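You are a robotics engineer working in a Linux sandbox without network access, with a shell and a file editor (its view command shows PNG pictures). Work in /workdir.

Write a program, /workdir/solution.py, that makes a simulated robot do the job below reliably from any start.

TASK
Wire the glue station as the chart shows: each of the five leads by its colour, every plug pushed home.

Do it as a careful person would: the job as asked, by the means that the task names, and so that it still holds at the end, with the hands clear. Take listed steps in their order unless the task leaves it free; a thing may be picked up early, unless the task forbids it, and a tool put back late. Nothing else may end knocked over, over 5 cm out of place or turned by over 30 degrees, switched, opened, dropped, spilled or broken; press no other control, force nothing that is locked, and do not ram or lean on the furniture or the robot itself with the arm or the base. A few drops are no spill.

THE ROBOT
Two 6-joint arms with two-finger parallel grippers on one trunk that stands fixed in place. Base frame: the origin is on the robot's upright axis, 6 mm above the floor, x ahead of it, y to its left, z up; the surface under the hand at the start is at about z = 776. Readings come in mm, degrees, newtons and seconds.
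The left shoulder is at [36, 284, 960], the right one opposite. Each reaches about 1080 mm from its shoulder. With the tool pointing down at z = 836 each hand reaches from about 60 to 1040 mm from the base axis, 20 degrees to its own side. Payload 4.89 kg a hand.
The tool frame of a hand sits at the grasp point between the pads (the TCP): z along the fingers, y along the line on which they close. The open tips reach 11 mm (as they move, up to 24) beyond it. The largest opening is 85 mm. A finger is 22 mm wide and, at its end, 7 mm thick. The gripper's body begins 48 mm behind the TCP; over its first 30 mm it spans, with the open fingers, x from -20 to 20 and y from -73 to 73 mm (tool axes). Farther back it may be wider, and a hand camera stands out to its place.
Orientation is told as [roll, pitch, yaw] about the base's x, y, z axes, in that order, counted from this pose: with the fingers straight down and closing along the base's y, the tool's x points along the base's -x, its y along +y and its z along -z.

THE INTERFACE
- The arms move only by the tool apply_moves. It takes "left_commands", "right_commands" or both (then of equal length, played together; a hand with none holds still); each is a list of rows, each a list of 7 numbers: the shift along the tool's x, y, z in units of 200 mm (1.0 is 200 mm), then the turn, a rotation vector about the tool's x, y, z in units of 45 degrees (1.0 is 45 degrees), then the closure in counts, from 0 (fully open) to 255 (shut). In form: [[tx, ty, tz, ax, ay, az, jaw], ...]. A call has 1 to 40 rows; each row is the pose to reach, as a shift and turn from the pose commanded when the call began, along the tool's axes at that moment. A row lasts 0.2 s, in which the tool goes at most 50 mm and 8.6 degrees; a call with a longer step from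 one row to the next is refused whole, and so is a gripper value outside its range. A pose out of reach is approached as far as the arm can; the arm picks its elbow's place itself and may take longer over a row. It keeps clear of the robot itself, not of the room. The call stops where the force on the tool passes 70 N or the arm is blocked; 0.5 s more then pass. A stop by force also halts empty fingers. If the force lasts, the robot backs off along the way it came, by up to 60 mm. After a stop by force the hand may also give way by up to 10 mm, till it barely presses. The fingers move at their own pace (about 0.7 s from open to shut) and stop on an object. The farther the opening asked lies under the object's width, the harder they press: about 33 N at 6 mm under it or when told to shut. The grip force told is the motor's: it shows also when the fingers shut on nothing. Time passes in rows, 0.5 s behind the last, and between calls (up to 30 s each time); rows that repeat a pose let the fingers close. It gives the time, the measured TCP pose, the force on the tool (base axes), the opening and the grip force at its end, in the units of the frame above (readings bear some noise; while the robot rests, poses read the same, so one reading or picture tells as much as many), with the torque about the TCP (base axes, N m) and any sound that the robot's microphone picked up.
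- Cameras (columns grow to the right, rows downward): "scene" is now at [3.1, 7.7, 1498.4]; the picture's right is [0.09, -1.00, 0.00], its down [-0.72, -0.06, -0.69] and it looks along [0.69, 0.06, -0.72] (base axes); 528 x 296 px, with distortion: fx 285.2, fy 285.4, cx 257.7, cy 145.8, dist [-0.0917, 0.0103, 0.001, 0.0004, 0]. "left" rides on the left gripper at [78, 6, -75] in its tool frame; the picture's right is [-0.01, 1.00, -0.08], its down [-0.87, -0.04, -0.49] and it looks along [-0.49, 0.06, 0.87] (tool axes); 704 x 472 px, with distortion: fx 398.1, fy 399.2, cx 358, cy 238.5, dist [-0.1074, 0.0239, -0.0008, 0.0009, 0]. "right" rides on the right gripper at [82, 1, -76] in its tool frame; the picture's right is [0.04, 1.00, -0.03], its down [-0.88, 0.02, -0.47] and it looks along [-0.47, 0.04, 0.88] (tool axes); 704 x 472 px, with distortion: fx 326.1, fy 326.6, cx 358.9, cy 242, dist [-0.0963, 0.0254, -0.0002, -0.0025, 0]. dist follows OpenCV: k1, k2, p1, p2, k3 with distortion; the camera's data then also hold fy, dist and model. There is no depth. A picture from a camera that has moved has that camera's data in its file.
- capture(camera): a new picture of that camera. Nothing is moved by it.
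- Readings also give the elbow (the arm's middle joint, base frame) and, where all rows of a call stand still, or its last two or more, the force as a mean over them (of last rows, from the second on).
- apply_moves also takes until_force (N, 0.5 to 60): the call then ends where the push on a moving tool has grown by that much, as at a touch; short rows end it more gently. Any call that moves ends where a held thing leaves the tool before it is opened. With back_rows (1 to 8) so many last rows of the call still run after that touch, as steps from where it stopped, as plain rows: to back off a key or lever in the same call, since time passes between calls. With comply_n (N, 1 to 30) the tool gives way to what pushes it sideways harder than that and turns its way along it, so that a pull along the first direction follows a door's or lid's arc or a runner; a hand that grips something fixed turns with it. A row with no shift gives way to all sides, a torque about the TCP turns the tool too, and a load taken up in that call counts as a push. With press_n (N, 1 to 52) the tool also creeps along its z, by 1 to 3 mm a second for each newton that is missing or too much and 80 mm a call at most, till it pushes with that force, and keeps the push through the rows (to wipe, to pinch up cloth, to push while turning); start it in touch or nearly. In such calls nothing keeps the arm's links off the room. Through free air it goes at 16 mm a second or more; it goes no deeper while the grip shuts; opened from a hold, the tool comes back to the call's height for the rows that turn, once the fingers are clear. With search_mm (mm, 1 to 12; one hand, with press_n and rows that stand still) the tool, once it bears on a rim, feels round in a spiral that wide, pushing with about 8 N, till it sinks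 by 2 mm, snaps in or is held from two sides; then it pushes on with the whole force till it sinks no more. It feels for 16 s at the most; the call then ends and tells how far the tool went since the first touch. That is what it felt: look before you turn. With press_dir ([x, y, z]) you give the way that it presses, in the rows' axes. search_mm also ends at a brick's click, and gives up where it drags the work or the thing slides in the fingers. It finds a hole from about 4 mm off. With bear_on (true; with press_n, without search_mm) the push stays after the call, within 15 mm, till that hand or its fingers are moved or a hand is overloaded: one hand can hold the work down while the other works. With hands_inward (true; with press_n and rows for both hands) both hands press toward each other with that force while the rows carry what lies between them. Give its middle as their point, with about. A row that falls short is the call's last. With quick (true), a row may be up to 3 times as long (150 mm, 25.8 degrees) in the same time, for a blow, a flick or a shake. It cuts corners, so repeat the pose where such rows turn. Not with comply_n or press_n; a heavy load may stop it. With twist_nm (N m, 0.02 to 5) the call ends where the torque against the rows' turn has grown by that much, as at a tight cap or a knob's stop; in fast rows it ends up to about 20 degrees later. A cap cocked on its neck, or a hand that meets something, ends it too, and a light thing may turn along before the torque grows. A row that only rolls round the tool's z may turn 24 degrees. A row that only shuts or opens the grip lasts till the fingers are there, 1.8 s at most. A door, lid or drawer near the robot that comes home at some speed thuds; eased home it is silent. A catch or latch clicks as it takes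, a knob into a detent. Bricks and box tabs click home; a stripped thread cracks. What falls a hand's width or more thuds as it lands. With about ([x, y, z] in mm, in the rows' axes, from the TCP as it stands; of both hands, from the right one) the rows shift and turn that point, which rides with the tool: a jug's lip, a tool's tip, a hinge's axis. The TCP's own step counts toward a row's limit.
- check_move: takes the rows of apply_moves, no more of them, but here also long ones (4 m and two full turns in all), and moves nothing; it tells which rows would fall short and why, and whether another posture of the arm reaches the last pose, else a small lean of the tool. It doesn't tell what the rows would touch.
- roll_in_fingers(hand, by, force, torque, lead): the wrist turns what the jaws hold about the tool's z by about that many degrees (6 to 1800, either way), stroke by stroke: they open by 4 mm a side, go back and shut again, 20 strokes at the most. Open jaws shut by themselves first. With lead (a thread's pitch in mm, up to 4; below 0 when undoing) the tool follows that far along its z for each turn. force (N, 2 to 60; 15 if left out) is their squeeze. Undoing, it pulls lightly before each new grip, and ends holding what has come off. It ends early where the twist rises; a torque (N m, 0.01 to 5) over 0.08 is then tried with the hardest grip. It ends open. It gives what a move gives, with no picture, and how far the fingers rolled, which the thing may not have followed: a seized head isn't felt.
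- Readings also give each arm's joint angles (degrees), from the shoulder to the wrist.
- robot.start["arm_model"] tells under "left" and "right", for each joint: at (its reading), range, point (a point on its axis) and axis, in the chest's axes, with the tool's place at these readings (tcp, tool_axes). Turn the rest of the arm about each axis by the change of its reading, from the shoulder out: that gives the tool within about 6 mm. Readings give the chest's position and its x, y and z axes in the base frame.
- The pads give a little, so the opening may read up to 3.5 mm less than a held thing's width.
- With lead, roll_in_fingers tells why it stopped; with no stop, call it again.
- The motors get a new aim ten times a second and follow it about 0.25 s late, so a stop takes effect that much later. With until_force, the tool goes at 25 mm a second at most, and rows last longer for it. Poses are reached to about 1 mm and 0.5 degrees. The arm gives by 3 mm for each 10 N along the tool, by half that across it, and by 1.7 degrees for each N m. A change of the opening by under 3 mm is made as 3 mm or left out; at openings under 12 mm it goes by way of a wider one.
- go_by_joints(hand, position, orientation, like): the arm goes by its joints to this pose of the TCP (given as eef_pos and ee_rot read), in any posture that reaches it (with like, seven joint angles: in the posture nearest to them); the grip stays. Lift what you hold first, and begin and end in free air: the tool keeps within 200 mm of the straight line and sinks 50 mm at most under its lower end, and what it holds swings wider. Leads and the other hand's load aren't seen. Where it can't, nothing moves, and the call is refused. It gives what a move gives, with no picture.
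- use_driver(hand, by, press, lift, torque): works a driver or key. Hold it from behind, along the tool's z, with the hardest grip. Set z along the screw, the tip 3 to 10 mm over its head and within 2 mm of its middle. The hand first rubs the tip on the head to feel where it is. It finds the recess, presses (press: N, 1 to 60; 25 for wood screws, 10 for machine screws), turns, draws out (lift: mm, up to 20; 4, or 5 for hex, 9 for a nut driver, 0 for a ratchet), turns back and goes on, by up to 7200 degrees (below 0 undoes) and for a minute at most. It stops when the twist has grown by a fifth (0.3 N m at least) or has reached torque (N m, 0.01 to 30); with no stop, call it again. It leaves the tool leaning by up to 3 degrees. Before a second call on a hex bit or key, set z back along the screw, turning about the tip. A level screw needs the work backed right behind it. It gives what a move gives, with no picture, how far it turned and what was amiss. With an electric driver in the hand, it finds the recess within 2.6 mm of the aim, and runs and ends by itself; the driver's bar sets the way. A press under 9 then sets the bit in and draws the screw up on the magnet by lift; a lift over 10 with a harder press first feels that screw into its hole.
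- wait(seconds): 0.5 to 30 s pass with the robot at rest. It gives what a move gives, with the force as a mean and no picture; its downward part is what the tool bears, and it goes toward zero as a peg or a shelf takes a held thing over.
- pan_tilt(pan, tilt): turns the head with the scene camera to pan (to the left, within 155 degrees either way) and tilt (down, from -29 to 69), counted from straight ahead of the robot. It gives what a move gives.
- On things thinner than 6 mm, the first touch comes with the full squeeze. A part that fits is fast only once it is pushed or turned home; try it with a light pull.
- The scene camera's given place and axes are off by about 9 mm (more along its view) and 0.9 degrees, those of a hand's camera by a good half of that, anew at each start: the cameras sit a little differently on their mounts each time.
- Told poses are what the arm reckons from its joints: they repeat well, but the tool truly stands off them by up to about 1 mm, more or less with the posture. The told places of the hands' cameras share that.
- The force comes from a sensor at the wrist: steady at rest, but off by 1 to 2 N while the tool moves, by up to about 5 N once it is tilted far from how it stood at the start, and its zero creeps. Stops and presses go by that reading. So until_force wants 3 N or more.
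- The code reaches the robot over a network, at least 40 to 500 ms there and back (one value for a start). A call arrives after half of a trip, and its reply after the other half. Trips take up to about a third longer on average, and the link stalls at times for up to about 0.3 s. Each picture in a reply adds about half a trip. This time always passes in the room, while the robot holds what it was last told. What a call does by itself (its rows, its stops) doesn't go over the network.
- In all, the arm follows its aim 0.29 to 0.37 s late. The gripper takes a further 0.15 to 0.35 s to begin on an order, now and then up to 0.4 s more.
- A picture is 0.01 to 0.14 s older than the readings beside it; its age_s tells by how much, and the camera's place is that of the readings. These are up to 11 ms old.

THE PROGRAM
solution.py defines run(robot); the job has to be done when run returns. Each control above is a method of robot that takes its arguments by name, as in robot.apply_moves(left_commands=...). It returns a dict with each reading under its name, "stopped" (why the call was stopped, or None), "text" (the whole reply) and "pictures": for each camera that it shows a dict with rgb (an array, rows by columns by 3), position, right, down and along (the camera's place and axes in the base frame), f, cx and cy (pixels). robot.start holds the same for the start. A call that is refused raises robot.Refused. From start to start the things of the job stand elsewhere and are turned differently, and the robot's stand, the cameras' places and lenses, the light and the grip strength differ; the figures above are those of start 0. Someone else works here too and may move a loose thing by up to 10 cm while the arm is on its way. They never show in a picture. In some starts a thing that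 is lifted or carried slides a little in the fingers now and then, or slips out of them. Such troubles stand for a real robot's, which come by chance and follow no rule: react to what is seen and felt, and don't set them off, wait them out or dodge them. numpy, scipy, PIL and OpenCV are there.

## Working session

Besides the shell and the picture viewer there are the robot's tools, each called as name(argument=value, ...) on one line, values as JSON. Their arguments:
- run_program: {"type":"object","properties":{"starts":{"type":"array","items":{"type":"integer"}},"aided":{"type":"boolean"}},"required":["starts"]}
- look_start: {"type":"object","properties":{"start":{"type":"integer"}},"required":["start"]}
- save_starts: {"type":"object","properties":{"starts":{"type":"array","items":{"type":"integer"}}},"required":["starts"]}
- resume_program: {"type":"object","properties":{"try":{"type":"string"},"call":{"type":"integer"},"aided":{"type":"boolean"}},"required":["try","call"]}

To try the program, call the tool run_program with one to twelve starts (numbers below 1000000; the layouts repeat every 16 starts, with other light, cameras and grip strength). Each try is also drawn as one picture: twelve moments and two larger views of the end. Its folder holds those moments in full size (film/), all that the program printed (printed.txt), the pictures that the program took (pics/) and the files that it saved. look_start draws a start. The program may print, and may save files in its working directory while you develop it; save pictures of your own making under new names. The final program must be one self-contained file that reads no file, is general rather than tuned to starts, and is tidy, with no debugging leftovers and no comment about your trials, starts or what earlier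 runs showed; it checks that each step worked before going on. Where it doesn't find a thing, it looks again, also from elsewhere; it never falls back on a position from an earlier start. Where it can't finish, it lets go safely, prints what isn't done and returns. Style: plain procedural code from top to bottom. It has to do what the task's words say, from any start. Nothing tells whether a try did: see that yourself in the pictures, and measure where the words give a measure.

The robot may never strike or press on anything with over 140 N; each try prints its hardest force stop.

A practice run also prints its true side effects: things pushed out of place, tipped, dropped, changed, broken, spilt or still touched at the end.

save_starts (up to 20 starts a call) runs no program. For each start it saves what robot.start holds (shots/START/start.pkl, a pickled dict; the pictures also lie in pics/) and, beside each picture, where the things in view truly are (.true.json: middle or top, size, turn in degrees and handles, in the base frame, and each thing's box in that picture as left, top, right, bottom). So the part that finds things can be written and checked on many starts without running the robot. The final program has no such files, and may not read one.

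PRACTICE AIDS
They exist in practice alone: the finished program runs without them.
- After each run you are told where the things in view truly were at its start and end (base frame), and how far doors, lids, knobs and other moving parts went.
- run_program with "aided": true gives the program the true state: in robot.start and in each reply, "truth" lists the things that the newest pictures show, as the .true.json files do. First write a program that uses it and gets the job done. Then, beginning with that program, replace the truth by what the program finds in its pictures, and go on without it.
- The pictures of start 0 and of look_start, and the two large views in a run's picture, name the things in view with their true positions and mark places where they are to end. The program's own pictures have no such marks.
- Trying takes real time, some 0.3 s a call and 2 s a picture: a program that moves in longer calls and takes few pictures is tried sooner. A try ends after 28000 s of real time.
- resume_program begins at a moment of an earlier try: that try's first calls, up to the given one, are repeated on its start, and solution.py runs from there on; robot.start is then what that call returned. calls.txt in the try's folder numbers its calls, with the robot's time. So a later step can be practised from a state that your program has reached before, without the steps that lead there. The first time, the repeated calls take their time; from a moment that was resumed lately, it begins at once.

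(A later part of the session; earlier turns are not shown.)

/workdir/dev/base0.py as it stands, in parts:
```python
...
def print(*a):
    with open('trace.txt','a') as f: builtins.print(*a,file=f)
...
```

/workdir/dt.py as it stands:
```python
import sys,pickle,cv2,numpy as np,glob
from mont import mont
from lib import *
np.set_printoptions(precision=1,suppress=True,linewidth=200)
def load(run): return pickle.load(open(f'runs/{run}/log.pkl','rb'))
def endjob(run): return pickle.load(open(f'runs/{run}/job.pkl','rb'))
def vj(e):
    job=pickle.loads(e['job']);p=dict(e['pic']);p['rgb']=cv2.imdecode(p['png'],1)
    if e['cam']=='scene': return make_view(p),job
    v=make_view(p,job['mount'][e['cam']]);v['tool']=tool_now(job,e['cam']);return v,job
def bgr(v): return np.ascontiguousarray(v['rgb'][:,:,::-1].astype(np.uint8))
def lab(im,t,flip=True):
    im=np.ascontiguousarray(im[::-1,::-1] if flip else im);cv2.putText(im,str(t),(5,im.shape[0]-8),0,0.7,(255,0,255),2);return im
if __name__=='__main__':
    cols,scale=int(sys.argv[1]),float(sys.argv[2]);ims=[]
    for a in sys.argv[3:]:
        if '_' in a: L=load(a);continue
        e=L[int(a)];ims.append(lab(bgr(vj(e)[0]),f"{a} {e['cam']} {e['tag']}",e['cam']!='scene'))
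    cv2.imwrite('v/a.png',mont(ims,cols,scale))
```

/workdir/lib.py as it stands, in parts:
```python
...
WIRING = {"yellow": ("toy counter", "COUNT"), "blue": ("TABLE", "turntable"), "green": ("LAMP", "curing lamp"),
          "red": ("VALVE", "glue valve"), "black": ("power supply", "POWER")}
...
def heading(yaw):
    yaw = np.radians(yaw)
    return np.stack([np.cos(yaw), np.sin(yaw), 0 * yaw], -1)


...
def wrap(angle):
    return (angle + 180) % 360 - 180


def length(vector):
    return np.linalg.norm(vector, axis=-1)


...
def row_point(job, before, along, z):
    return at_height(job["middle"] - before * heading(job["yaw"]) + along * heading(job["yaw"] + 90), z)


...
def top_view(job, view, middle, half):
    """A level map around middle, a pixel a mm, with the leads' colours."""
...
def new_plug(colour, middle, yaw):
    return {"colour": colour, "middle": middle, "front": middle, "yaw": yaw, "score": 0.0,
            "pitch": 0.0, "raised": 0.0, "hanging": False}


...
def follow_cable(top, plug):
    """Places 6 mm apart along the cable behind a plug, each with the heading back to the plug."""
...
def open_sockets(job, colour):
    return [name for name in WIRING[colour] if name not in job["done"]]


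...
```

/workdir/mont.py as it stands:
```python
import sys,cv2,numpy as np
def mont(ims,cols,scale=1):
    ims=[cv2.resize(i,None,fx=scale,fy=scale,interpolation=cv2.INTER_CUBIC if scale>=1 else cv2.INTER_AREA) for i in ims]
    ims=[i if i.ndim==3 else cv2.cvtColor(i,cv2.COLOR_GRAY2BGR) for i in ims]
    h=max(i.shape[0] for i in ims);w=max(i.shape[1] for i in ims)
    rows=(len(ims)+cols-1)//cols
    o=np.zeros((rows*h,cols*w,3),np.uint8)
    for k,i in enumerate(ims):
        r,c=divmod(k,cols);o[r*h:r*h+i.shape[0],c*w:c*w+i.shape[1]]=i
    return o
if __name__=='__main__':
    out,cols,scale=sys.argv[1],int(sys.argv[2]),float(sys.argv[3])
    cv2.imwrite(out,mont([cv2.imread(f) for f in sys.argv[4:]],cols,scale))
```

View /workdir/v/a.png

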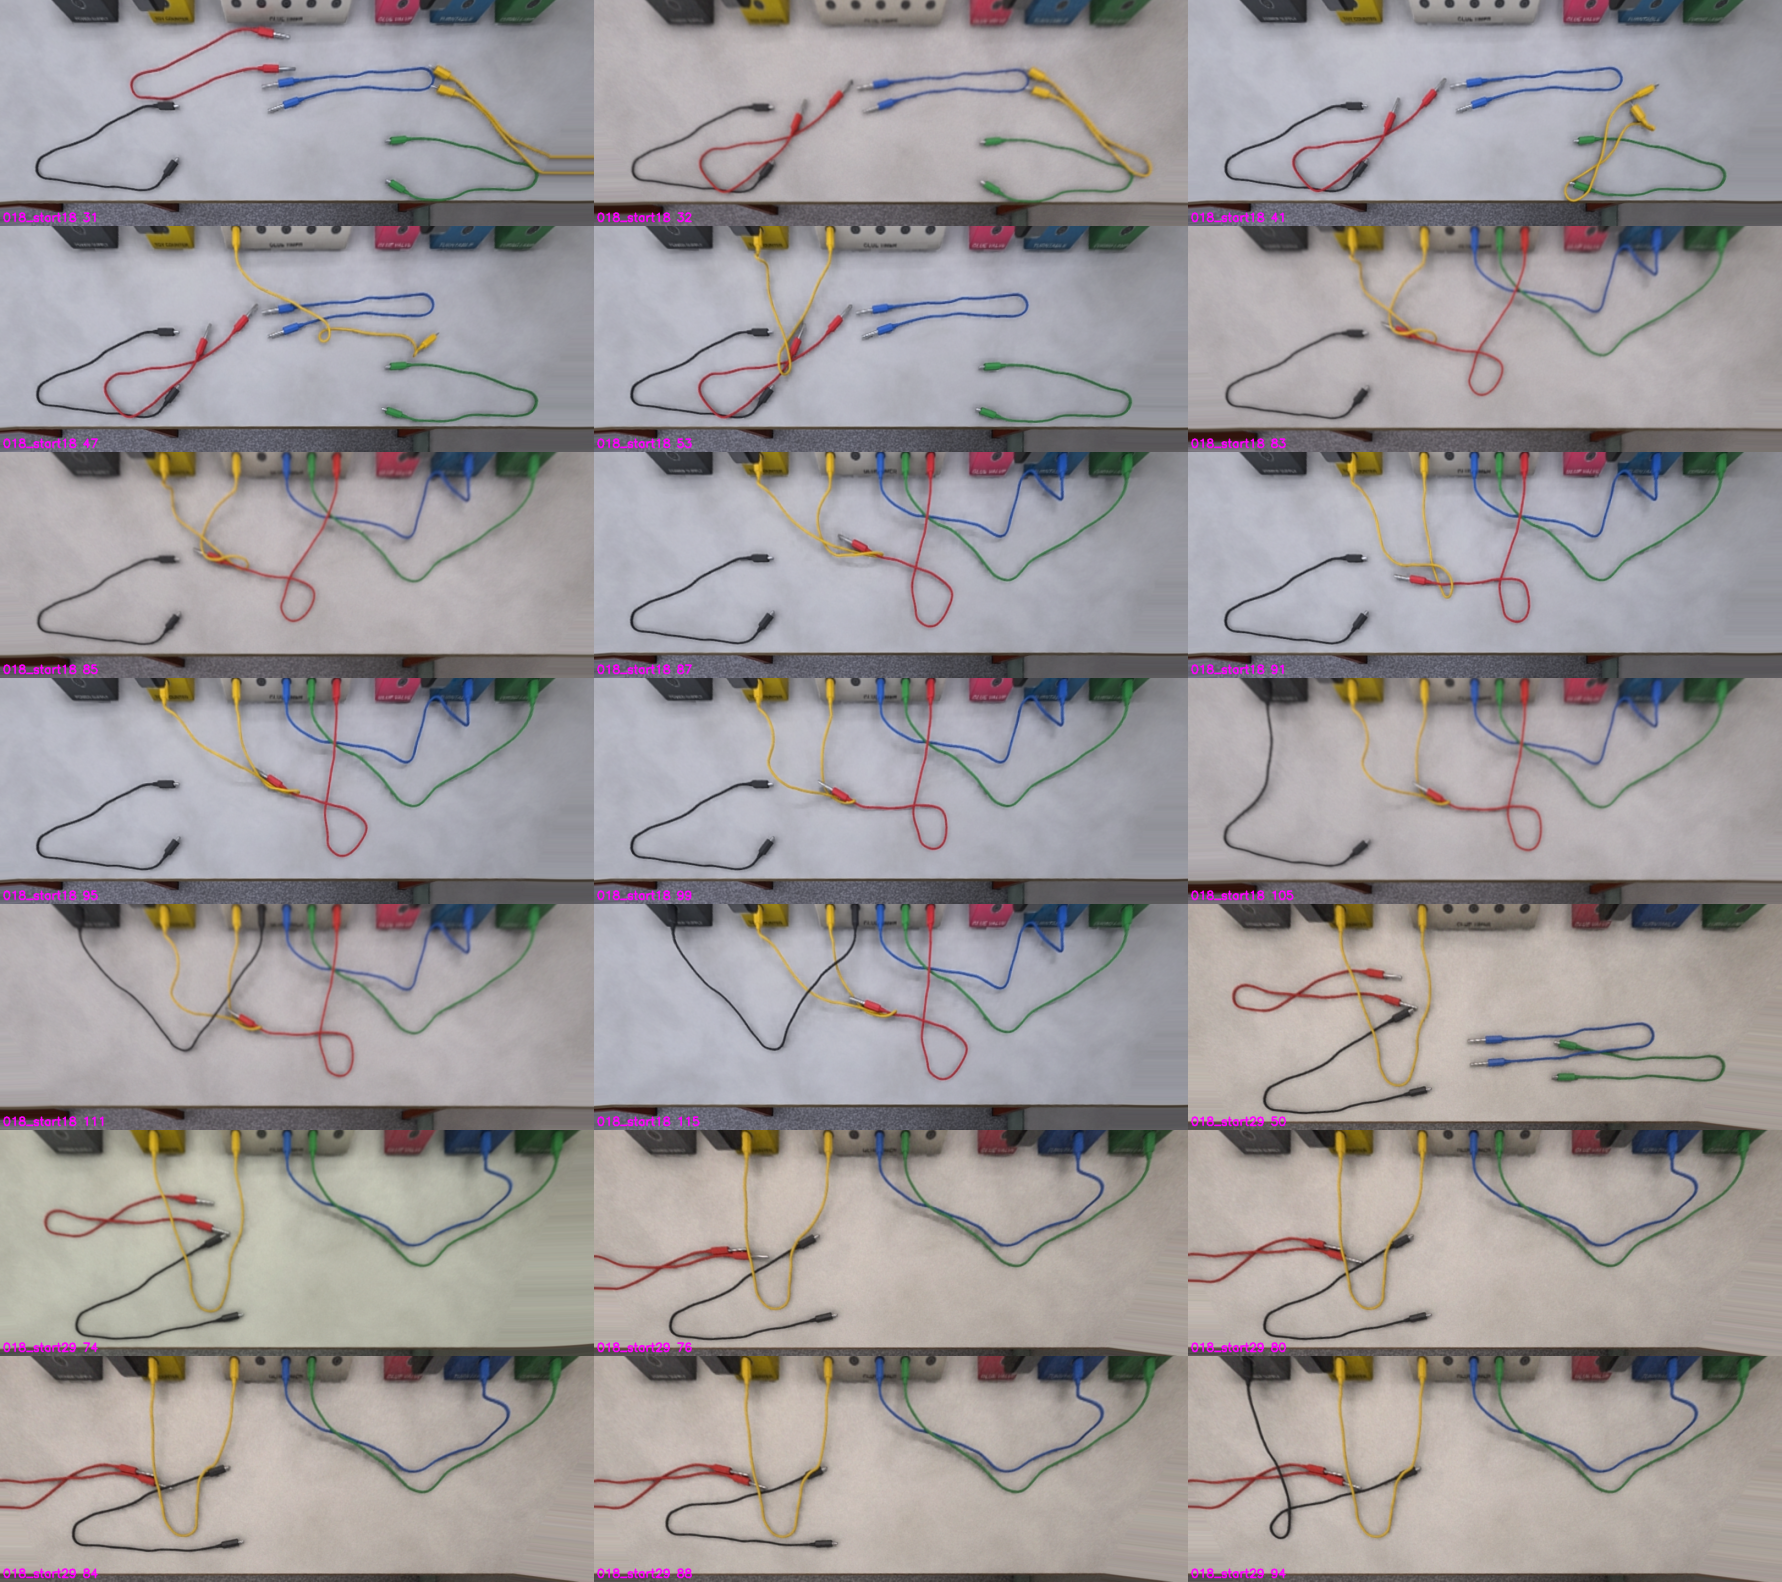

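```bash
cd /workdir && ls shots/0 shots/0/pics && python - <<'E'
import json,glob
for n in (0,2,12,13):
    t=json.load(open(glob.glob(f'shots/{n}/pics/*scene*.true.json')[0]))
    T=t if isinstance(t,list) else t.get('things',t)
    if n==0:
        for x in T: print(str(x)[:200])
E
python mont.py v/a.png 3 1.1 shots/0/pics/*scene.png shots/2/pics/*scene.png shots/12/pics/*scene.png shots/13/pics/*scene.png shots/5/pics/*scene.png shots/8/pics/*scene.png
```

```text
shots/0:
pics
start.pkl

shots/0/pics:
000_left.json
000_left.png
000_left.true.json
000_right.json
000_right.png
000_right.true.json
000_scene.json
000_scene.png
000_scene.true.json
{'name': 'black lead', 'centre': [601.0, 361.0, 779.0], 'corners': [[679.0, 233.0, 782.0], [569.0, 479.0, 778.0], [545.0, 468.0, 778.0], [635.0, 247.0, 783.0]], 'top_z': 783.0, 'box': [127, 145, 209, 
{'name': 'black plug', 'centre': [627.0, 226.0, 783.0], 'size': [13.0, 13.0, 48.0], 'yaw': -30.0, 'tilt': 89, 'foot_top_z': [775.0, 790.0], 'box': [201, 152, 214, 159]}
{'name': 'black plug', 'centre': [694.0, 217.0, 782.0], 'size': [13.0, 13.0, 48.0], 'yaw': 70.0, 'tilt': 90, 'foot_top_z': [776.0, 789.0], 'box': [208, 138, 220, 145]}
{'name': 'yellow lead', 'centre': [779.0, -284.0, 779.0], 'corners': [[784.0, -404.0, 778.0], [799.0, -139.0, 782.0], [761.0, -159.0, 782.0], [750.0, -402.0, 778.0]], 'top_z': 782.0, 'box': [315, 126,
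{'name': 'yellow plug', 'centre': [750.0, -138.0, 782.0], 'size': [13.0, 13.0, 52.0], 'yaw': 44.0, 'tilt': 90, 'foot_top_z': [776.0, 789.0], 'box': [310, 135, 322, 140]}
{'name': 'yellow plug', 'centre': [787.0, -118.0, 782.0], 'size': [13.0, 13.0, 52.0], 'yaw': 26.0, 'tilt': 90, 'foot_top_z': [776.0, 789.0], 'box': [303, 127, 316, 133]}
{'name': 'red lead', 'centre': [604.0, 164.0, 779.0], 'corners': [[698.0, 60.0, 782.0], [558.0, 281.0, 778.0], [530.0, 263.0, 778.0], [627.0, 20.0, 782.0]], 'top_z': 782.0, 'box': [185, 143, 269, 180]
{'name': 'red plug', 'centre': [638.0, -11.0, 782.0], 'size': [13.0, 13.0, 69.0], 'yaw': 7.0, 'tilt': 90, 'foot_top_z': [776.0, 789.0], 'box': [269, 156, 289, 162]}
{'name': 'red plug', 'centre': [700.0, 28.0, 782.0], 'size': [13.0, 13.0, 69.0], 'yaw': -19.0, 'tilt': 90, 'foot_top_z': [776.0, 789.0], 'box': [259, 142, 278, 146]}
{'name': 'blue lead', 'centre': [615.0, -285.0, 779.0], 'corners': [[650.0, -165.0, 782.0], [618.0, -139.0, 782.0], [550.0, -394.0, 778.0], [580.0, -404.0, 778.0]], 'top_z': 782.0, 'box': [318, 158, 4
{'name': 'blue plug', 'centre': [610.0, -107.0, 782.0], 'size': [13.0, 13.0, 69.0], 'yaw': -156.0, 'tilt': 90, 'foot_top_z': [776.0, 789.0], 'box': [298, 164, 318, 169]}
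{'name': 'blue plug', 'centre': [644.0, -133.0, 782.0], 'size': [13.0, 13.0, 69.0], 'yaw': -60.0, 'tilt': 90, 'foot_top_z': [776.0, 789.0], 'box': [305, 157, 326, 162]}
{'name': 'green lead', 'centre': [520.0, -127.0, 779.0], 'corners': [[559.0, -248.0, 778.0], [528.0, 5.0, 782.0], [495.0, 12.0, 782.0], [526.0, -248.0, 778.0]], 'top_z': 782.0, 'box': [270, 182, 358, 
{'name': 'green plug', 'centre': [498.0, 34.0, 782.0], 'size': [13.0, 13.0, 48.0], 'yaw': 152.0, 'tilt': 90, 'foot_top_z': [776.0, 789.0], 'box': [254, 190, 270, 196]}
{'name': 'green plug', 'centre': [537.0, 24.0, 782.0], 'size': [13.0, 13.0, 48.0], 'yaw': -32.0, 'tilt': 90, 'foot_top_z': [776.0, 789.0], 'box': [260, 179, 273, 186]}
{'name': 'bench cleaner bottle trigger', 'centre': [1002.0, -412.0, 966.0], 'handles': [[995.0, -411.0, 961.0]], 'moves': 'turns', 'axis': [-0.19, -0.98, 0.0], 'pivot': [1006.0, -413.0, 991.0], 'now':
```

View /workdir/v/a.png

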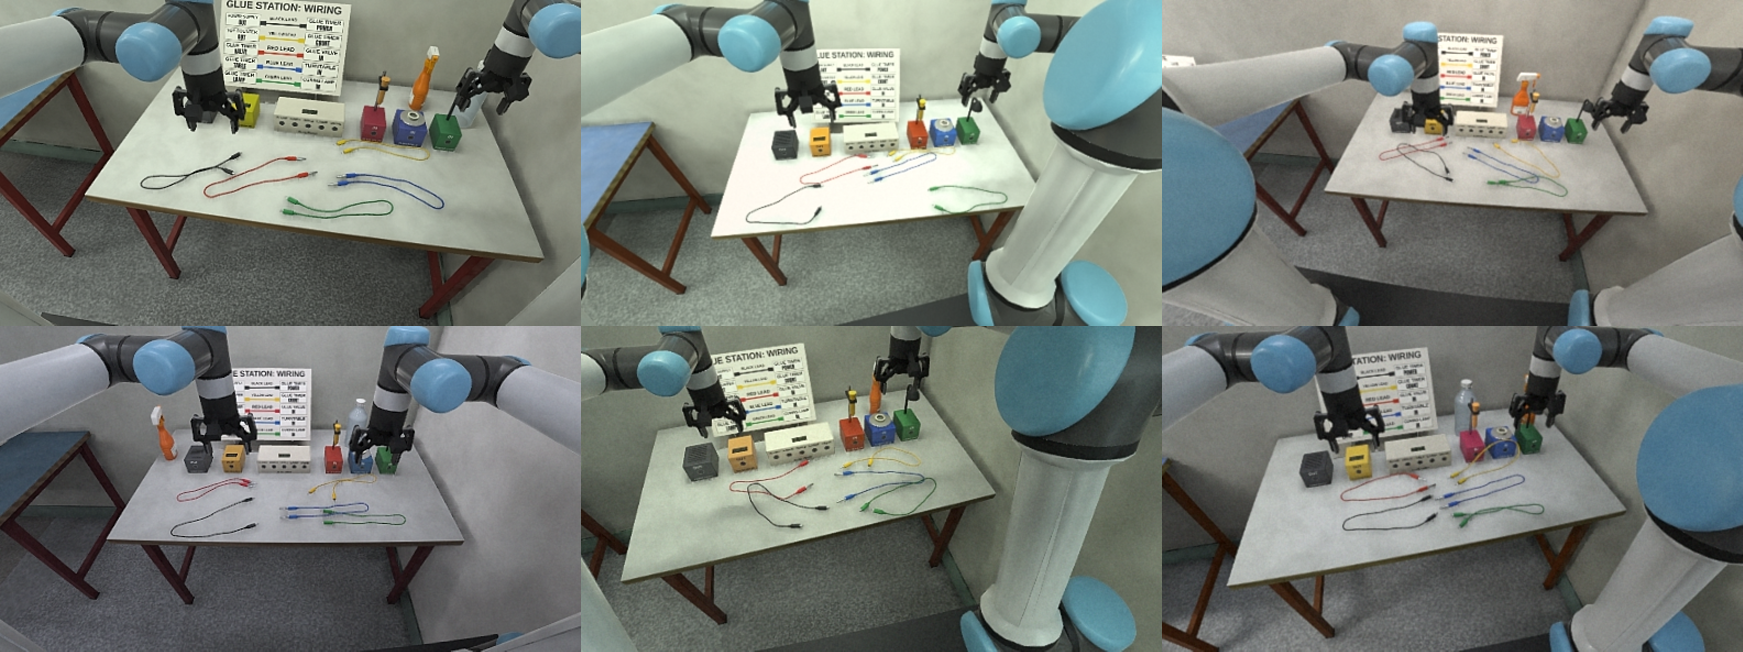

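```bash
cd /workdir
grep -n "#43[0-9] \|#44[01] " runs/018_start24/trace.txt | cut -c1-230; echo; grep -n "#50[2-9] \|#51[0-5] " runs/018_start28/trace.txt | cut -c1-230; python dt.py 3 0.8 018_start24 85 88 89 018_start28 106 107 108
```

```text
579:  #430 t=849/1203 nudge left n=1 [659.5, -27.3, 820.5] [-0.2, -29.9, -69.0] F [0.3, 0.3, -0.2] op 18.6 g0  
580:  #431 t=851/1207 nudge left n=3 [659.4, -27.2, 820.6] [0.3, -30.2, -69.3] F [0.7, 0.1, -0.2] op 13.7 g35  
581:  #432 t=852/1210 nudge left n=3 [659.4, -27.2, 820.6] [0.3, -30.2, -69.3] F [0.8, 0.0, -0.1] op 13.7 g90  
583:  #433 t=858/1231 carry left n=26 [663.8, 7.1, 891.2] [0.1, -29.9, -62.8] F [1.5, -1.6, -1.0] op 13.7 g90  stopped in row 6 (left hand): the force on the tool changed by as much as w
585:  #434 t=863/1254 carry left n=9 [704.2, 22.3, 837.1] [-0.3, -30.0, -57.0] F [1.1, 0.2, -0.7] op 13.7 g90  
586:  #435 t=865/1262 lay_down left n=6 [704.2, 21.8, 820.9] [-0.3, -30.1, -56.5] F [0.5, -0.5, 0.9] op 13.7 g90  
587:  #436 t=866/1267 nudge left n=3 [704.2, 21.3, 820.5] [0.0, -29.8, -56.8] F [0.7, -0.8, 0.2] op 22.8 g0  
588:  #437 t=868/1272 nudge left n=4 [687.5, 41.8, 876.2] [-0.1, -31.0, -57.6] F [10.0, -20.5, -3.0] op 22.8 g0  
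589:  #438 t=871/1281 nudge left n=3 [686.2, 40.4, 876.3] [-0.6, -30.9, -58.6] F [6.4, -22.6, -4.0] op 84.4 g0  
592:  #439 t=873/1286 travel left n=12 [654.0, 21.7, 933.1] [-4.2, -29.4, -54.1] F [10.1, -22.0, -10.4] op 84.4 g0  stopped in row 4 (left hand): the force on the tool passed its limit at 84 
593:  #440 pic 88 left overview
597:  #441 t=879/1301 travel left n=7 [705.9, 27.1, 935.3] [0.5, -2.5, -54.9] F [4.1, -15.3, -7.7] op 84.7 g0  

689:  #502 t=1236/2179 travel left n=10 [747.3, 321.7, 959.7] [-0.2, -3.0, 27.0] F [-1.0, -0.3, 0.6] op 85.3 g0  
690:  #503 pic 106 left inspect_plug
693:  #504 t=1240/2184 travel left n=6 [755.2, 352.5, 810.4] [0.1, -15.0, 31.4] F [-1.6, 0.1, 0.9] op 18.3 g0  
694:  #505 t=1243/2193 reach_down left n=12 [756.2, 352.4, 786.4] [0.1, -15.0, 31.4] F [-1.2, 0.2, 1.3] op 18.3 g0  stopped in row 12 (left hand): the force on the tool changed by as much as 
696:  #506 t=1244/2195 nudge left n=1 [756.5, 352.4, 787.5] [0.1, -15.0, 31.4] F [-1.1, 0.2, 1.0] op 18.3 g0  
697:  #507 t=1246/2199 nudge left n=3 [756.6, 352.3, 787.5] [0.1, -15.0, 31.4] F [-1.1, 0.3, 0.7] op 3.2 g7  
699:  #508 t=1260/2243 carry left n=20 [679.7, 217.7, 804.9] [0.0, -15.1, 106.6] F [-0.5, -0.4, 0.9] op 3.2 g7  
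700:  #509 t=1262/2250 lay_down left n=6 [680.4, 217.1, 788.4] [0.0, -15.1, 106.6] F [-0.1, -0.6, 1.0] op 3.2 g8  
701:  #510 t=1264/2256 nudge left n=3 [680.4, 217.1, 788.3] [0.0, -15.1, 106.6] F [-0.3, -0.8, 1.0] op 20.9 g0  
702:  #511 t=1266/2261 nudge left n=4 [685.1, 200.9, 851.0] [0.0, -15.1, 106.5] F [-0.2, -0.1, 0.3] op 21.1 g0  
703:  #512 t=1269/2268 nudge left n=3 [685.0, 201.1, 850.8] [0.0, -15.1, 106.6] F [-0.4, -0.4, 0.5] op 85.3 g0  
706:  #513 t=1273/2279 travel left n=17 [616.7, 101.5, 973.6] [5.0, -9.7, 57.8] F [13.5, 11.8, -17.2] op 84.0 g0  stopped in row 10 (left hand): the force on the tool passed its limit at 86
707:  #514 pic 107 left overview
711:  #515 t=1282/2301 travel left n=27 [790.6, 167.9, 914.3] [1.7, -2.6, -134.1] F [-0.7, -0.6, 0.5] op 85.3 g0  
```

View /workdir/v/a.png

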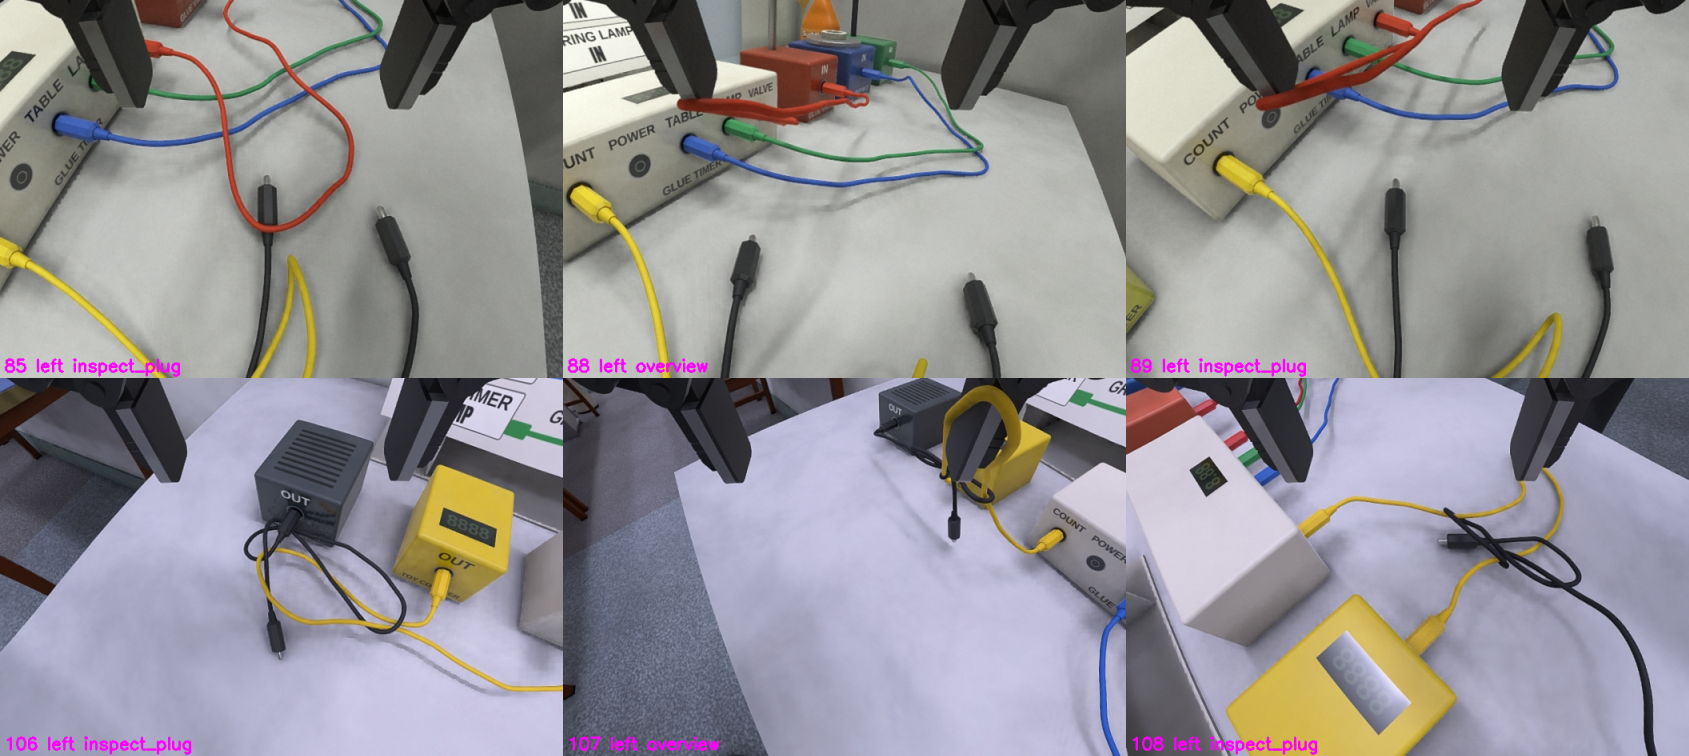

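```bash
cd /workdir && cat dev/b.py; tail -22 runs/019_*/trace.txt | cut -c1-170; tail -16 runs/020_*/trace.txt | cut -c1-170; cat gv.py t_plan.py
```

```text
def run(robot):
    job=resume(robot);hand=job['hand'];above=job['aim'][hand]
    mid=at_height(above[0],job['table'][hand]+6.3)
    def see():
        top = scan(job, look(job, hand), mid, (170, 170))
        P=sorted(top['plugs'],key=lambda p:length(p['middle']-mid))[:2]
        dbg('R',[(p['colour'],p['middle'],round(p['yaw'])) for p in P]);return P
    plug=max(see(),key=lambda p:row_place(job,p['middle'])[0]);tilt=0 if plug['colour']=='yellow' else 30
    pose=pinch_pose(at_height(plug['middle'],job['table'][hand]),plug['yaw'],tilt,13)
    travel(job,hand,shifted(pose,20*UP),6)
    move(job,hand,[shifted(pose,-5*UP)],step=2.5,until_force=4)
    def rd(): dbg('R',force_now(job,hand),tool_now(job,hand)[0]-pose[0],opening_now(job,hand))
    rd()
    nudge(job,hand,-2.5*UP,rest=1);rd()
    for o in (9.3,12.6,16):
        nudge(job,hand,-1.7*UP,opening=o,rest=2);rd()
    move(job,hand,[shifted(pose,-5*UP)],step=2.5,until_force=4);rd();look(job,hand)
    let_go(job,hand);travel(job,hand,above,WIDE)
    see()
  #1 pic 0 right see
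R [('yellow', array([762.3, -29. , 703.9]), 120), ('yellow', array([774.2, -13.3, 703.9]), 106)]
  #2 t=132/78 travel right n=6 [762.3, -28.7, 741.8] [0.1, -0.1, 119.9] F [-0.2, 0.4, 0.4] op 5.2 g0  
  #3 t=134/79 run right n=10 [762.3, -28.9, 732.7] [0.1, -0.2, 119.9] F [-0.5, 0.0, 1.3] op 5.2 g0  stopped in row 7 (right hand): the force on the tool changed by as muc
R [-0.5  0.   1.3] [-0.   0.1 10.6] 5.2
  #4 t=136/81 nudge right n=2 [762.5, -28.8, 732.5] [0.0, -0.2, 119.9] F [-1.6, -0.3, 5.8] op 5.2 g1  
R [-1.6 -0.3  5.8] [ 0.2  0.2 10.4] 5.2
  #5 t=138/83 nudge right n=3 [762.7, -28.7, 731.9] [-0.1, -0.1, 119.9] F [-1.7, -0.3, 6.8] op 8.8 g0  
R [-1.7 -0.3  6.8] [0.4 0.3 9.8] 8.8
  #6 t=140/84 nudge right n=3 [762.9, -28.3, 730.8] [-0.3, -0.1, 119.9] F [-1.5, -0.1, 8.0] op 13.2 g0  
R [-1.5 -0.1  8. ] [0.6 0.7 8.7] 13.2
  #7 t=141/86 nudge right n=3 [763.7, -28.2, 729.9] [0.0, 0.1, 120.0] F [-0.8, 0.3, 8.5] op 16.8 g1  
R [-0.8  0.3  8.5] [1.4 0.8 7.8] 16.8
  #8 t=143/88 run right n=5 [763.4, -28.4, 730.1] [-0.1, 0.2, 119.9] F [-1.6, -0.5, 2.0] op 16.0 g0  stopped in row 3 (right hand): the force on the tool changed by as mu
R [-1.6 -0.5  2. ] [1.1 0.6 8. ] 16.0
  #9 pic 1 right run
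  #10 t=145/91 nudge right n=3 [762.9, -28.6, 730.6] [0.2, -0.1, 119.9] F [-1.5, -0.3, 2.5] op 25.2 g0  
  #11 t=147/93 nudge right n=4 [762.9, -28.4, 794.8] [0.2, -0.1, 119.9] F [-0.2, 0.3, -1.0] op 25.2 g0  
  #12 t=149/94 nudge right n=3 [762.9, -28.4, 794.6] [0.0, 0.1, 119.9] F [-0.2, 0.2, -0.1] op 85.3 g0  
  #13 t=151/95 travel right n=5 [776.3, -27.7, 838.2] [0.3, -3.0, 106.1] F [-0.1, 0.0, -0.6] op 85.3 g0  
  #14 pic 2 right see
R [('yellow', array([762.4, -28.8, 703.9]), 121), ('yellow', array([781.2, -10.1, 703.9]), 103)]
R [-1.1 -2.   6.5] [-0.1 -0.1  9.5] 6.7
  #5 t=655/593 nudge left n=3 [704.3, 163.5, 731.7] [-0.2, -29.7, -61.4] F [-2.3, -0.9, 6.6] op 10.5 g0  
R [-2.3 -0.9  6.6] [0.1 0.1 7.8] 10.5
  #6 t=656/595 nudge left n=3 [704.2, 163.6, 730.3] [-0.6, -30.1, -61.2] F [-4.0, -1.6, 6.9] op 13.2 g1  
R [-4.  -1.6  6.9] [0.  0.2 6.4] 13.2
  #7 t=658/598 nudge left n=3 [704.8, 163.9, 729.6] [0.2, -30.1, -61.6] F [-1.8, -1.2, 9.5] op 16.4 g0  
R [-1.8 -1.2  9.5] [0.6 0.5 5.7] 16.4
  #8 t=660/600 run left n=4 [704.5, 163.5, 729.6] [0.1, -30.0, -61.5] F [-1.4, -1.4, 3.1] op 16.4 g0  stopped in row 3 (left hand): the force on the tool changed by as mu
R [-1.4 -1.4  3.1] [0.3 0.1 5.7] 16.4
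  #9 pic 1 left run
  #10 t=662/605 nudge left n=3 [704.4, 163.5, 730.0] [0.1, -30.0, -61.5] F [-0.8, -1.2, 2.6] op 25.2 g0  
  #11 t=664/606 nudge left n=4 [688.7, 191.0, 785.6] [0.1, -30.0, -61.5] F [-0.5, -1.3, 0.8] op 25.2 g0  
  #12 t=666/607 nudge left n=3 [688.7, 191.8, 786.1] [0.1, -30.0, -61.5] F [-0.3, -2.0, 1.1] op 84.8 g0  
  #13 t=668/609 travel left n=7 [720.7, 162.5, 838.8] [-0.4, -3.0, -59.4] F [-0.3, -0.1, 0.6] op 84.8 g0  
  #14 pic 2 left see
R [('red', array([711.1, 153.2, 703.5]), -59), ('red', array([735.2, 150.3, 703.5]), -53)]
# gv.py RUN idx.. : top view round the grip that followed inspect picture idx
from dt import *
import re
ims=[]
for a in sys.argv[1:]:
    if '_' in a: L=load(a);T=open(f'runs/{a}/trace.txt').read();continue
    e=L[int(a)];v,job=vj(e);t=T[T.index(f' pic {a} '):];t=t[:t.index('work_on')]
    G=re.findall(r'choose_grip.*kind:(\w+), point:\[(.*?)\], yaw:(\S+), tilt:(\S+), opening:(\S+),',t)
    if G: k,p,yaw,tilt,op=G[-1];p=np.array([float(x) for x in p.split()])+6.3*UP;yaw=float(yaw);op=float(op)
    else: p=np.array([float(x) for x in re.findall(r'PLUG \w+ \[(.*?)\]',T[:T.index(f' pic {a} ')])[-1].split()]);k='-'
    R=75;u,w=np.mgrid[R:-R:400j,R:-R:400j];A=np.array([heading(job['yaw']),heading(job['yaw']+90)])
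    im=np.ascontiguousarray(sample(v['rgb'],project(v,p+u[...,None]*A[0]+w[...,None]*A[1]))[:,:,::-1].astype(np.uint8))
    px=lambda q:tuple(int(x) for x in ((R-(A@(q-p)))*400/(2*R))[::-1])
    if G:
      for s in (1,-1): cv2.polylines(im,[np.int32([px(p+x*heading(yaw)+s*(op/2+y)*heading(yaw+90)) for x,y in((-11,0),(11,0),(11,7),(-11,7))])],True,(255,255,0),1)
    ims.append(lab(im,f"{a} {k} b{row_place(job,p)[0]:.0f}",False))
cv2.imwrite('v/a.png',mont(ims,4,1))
from dt import *
import time
for s in (1,2,3,4,5,6,8,9,10,11,14,15):
    L=load(f'008_start{s}');e=L[31];v,job=vj(e);job['edge']=bench_edge(job,v)
    z=np.median([x['centre'][2] for x in L[16]['truth'] if x['name'].endswith('plug')])
    job.update(done=set(),tried=[],table={h:z-6.3 for h in SIDE})
    t=time.time();top=scan(job,v,row_point(job,160,0,z),(290,620));t1=time.time()-t
    o=[];t=time.time()
    for c in WIRING:
        for p in [p for p in top['plugs'] if p['colour']==c][:2]:
            g={h:choose_grip(job,h,top,p) for h in SIDE};H=[h for h in SIDE if g[h]]
            if not H: o.append(f'{c}:NONE');continue
            h=min(H,key=lambda h:g[h]['cost']);g=g[h]
            if g['cost']>3:
                t0=time.time();sp=free_spot(job,h,top,p,g)
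                o.append(f"{c}/{h[0]}:{g['kind']}{g['back']} c{g['cost']:.0f} b{row_place(job,p['middle'])[0]:.0f} {'ok' if sp else 'NOSPOT'} {time.time()-t0:.0f}s")
    print(s,f'{t1:.1f} {time.time()-t:.0f}s',[len(sockets_in_reach(job,h,c)) for h,c in (('left','red'),('right','yellow'))],'; '.join(o))
```

```bash
cd /workdir && cat > t_loop.py <<'E'
from dt import *
import lib
# traced length of plugged loops
for r in sorted(glob.glob('runs/018_*')):
    L=load(r[5:]);O=[i for i,e in enumerate(L) if e['tag']=='overview'];out=[]
    for i in O[-4:]:
        v,job=vj(L[i]);h=L[i]['cam'];top=top_view(job,v,row_point(job,160,0,job['table'][h]+6.3),(290,620))
        for c in ('yellow','red'):
            if open_sockets(job,c): continue
            T=[]
            for name in WIRING[c]:
                sight=job['sockets'][h][name]-15*heading(job['yaw'])-top['eye']
                m=top['eye']+sight*(top['points'][0,0,2]-top['eye'][2])/sight[2]
                T.append(follow_cable(top,new_plug(c,m,job['yaw'])))
            best=[(length(p-q),56+6*(a+b)) for a,(p,y) in enumerate(T[0]) for b,(q,z) in enumerate(T[1]) if abs(wrap(y-z))>140]
            d=length(job['sockets'][h][WIRING[c][0]]-job['sockets'][h][WIRING[c][1]])
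            out.append(f"{c[0]}{d:.0f}:{len(T[0])}/{len(T[1])}={min(best)[1] if best and min(best)[0]<4 else '-'}")
    print(r[5:],*out)
E
python t_loop.py
```

```text
018_start17 y116:43/42=- y116:60/60=548 y116:0/46=- y116:0/60=-
018_start18 y121:52/38=- y121:52/38=- y121:52/38=- y121:52/37=-
018_start19 y138:0/34=- y138:0/34=- y138:60/27=- r128:22/3=- y138:0/34=- r128:60/0=-
018_start20 r128:60/0=- r128:60/0=- r128:60/0=- r128:60/0=-
018_start21 y116:60/60=536 y116:2/50=- y116:45/60=566 r106:60/0=- y116:60/60=572 r106:60/0=-
018_start22 y116:0/60=- r106:47/0=- y116:0/60=- r106:47/0=- y116:0/60=- r106:8/0=- y116:58/20=- r106:7/6=-
018_start23 y125:60/60=584 r115:8/4=- y125:60/60=584 r115:8/19=- y125:41/20=- r115:8/3=- y125:41/45=- r115:8/3=-
018_start24 y136:60/60=644 y136:60/60=644 r126:60/6=- y136:0/26=- r126:3/30=- y136:32/60=- r126:34/60=-
018_start26 y120:60/19=- y120:60/15=- y120:60/19=- y120:60/8=-
018_start28 y132:0/60=- r122:24/0=- y132:15/60=- r122:26/51=- y132:0/27=- r122:37/35=- y132:14/60=- r122:24/40=-
018_start29 y137:0/60=- y137:0/60=- y137:0/60=- y137:0/60=-
018_start30 y140:60/43=- r129:60/60=- y140:59/43=- r129:60/60=- y140:59/43=- r129:3/5=- y140:0/43=- r129:60/0=-
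```

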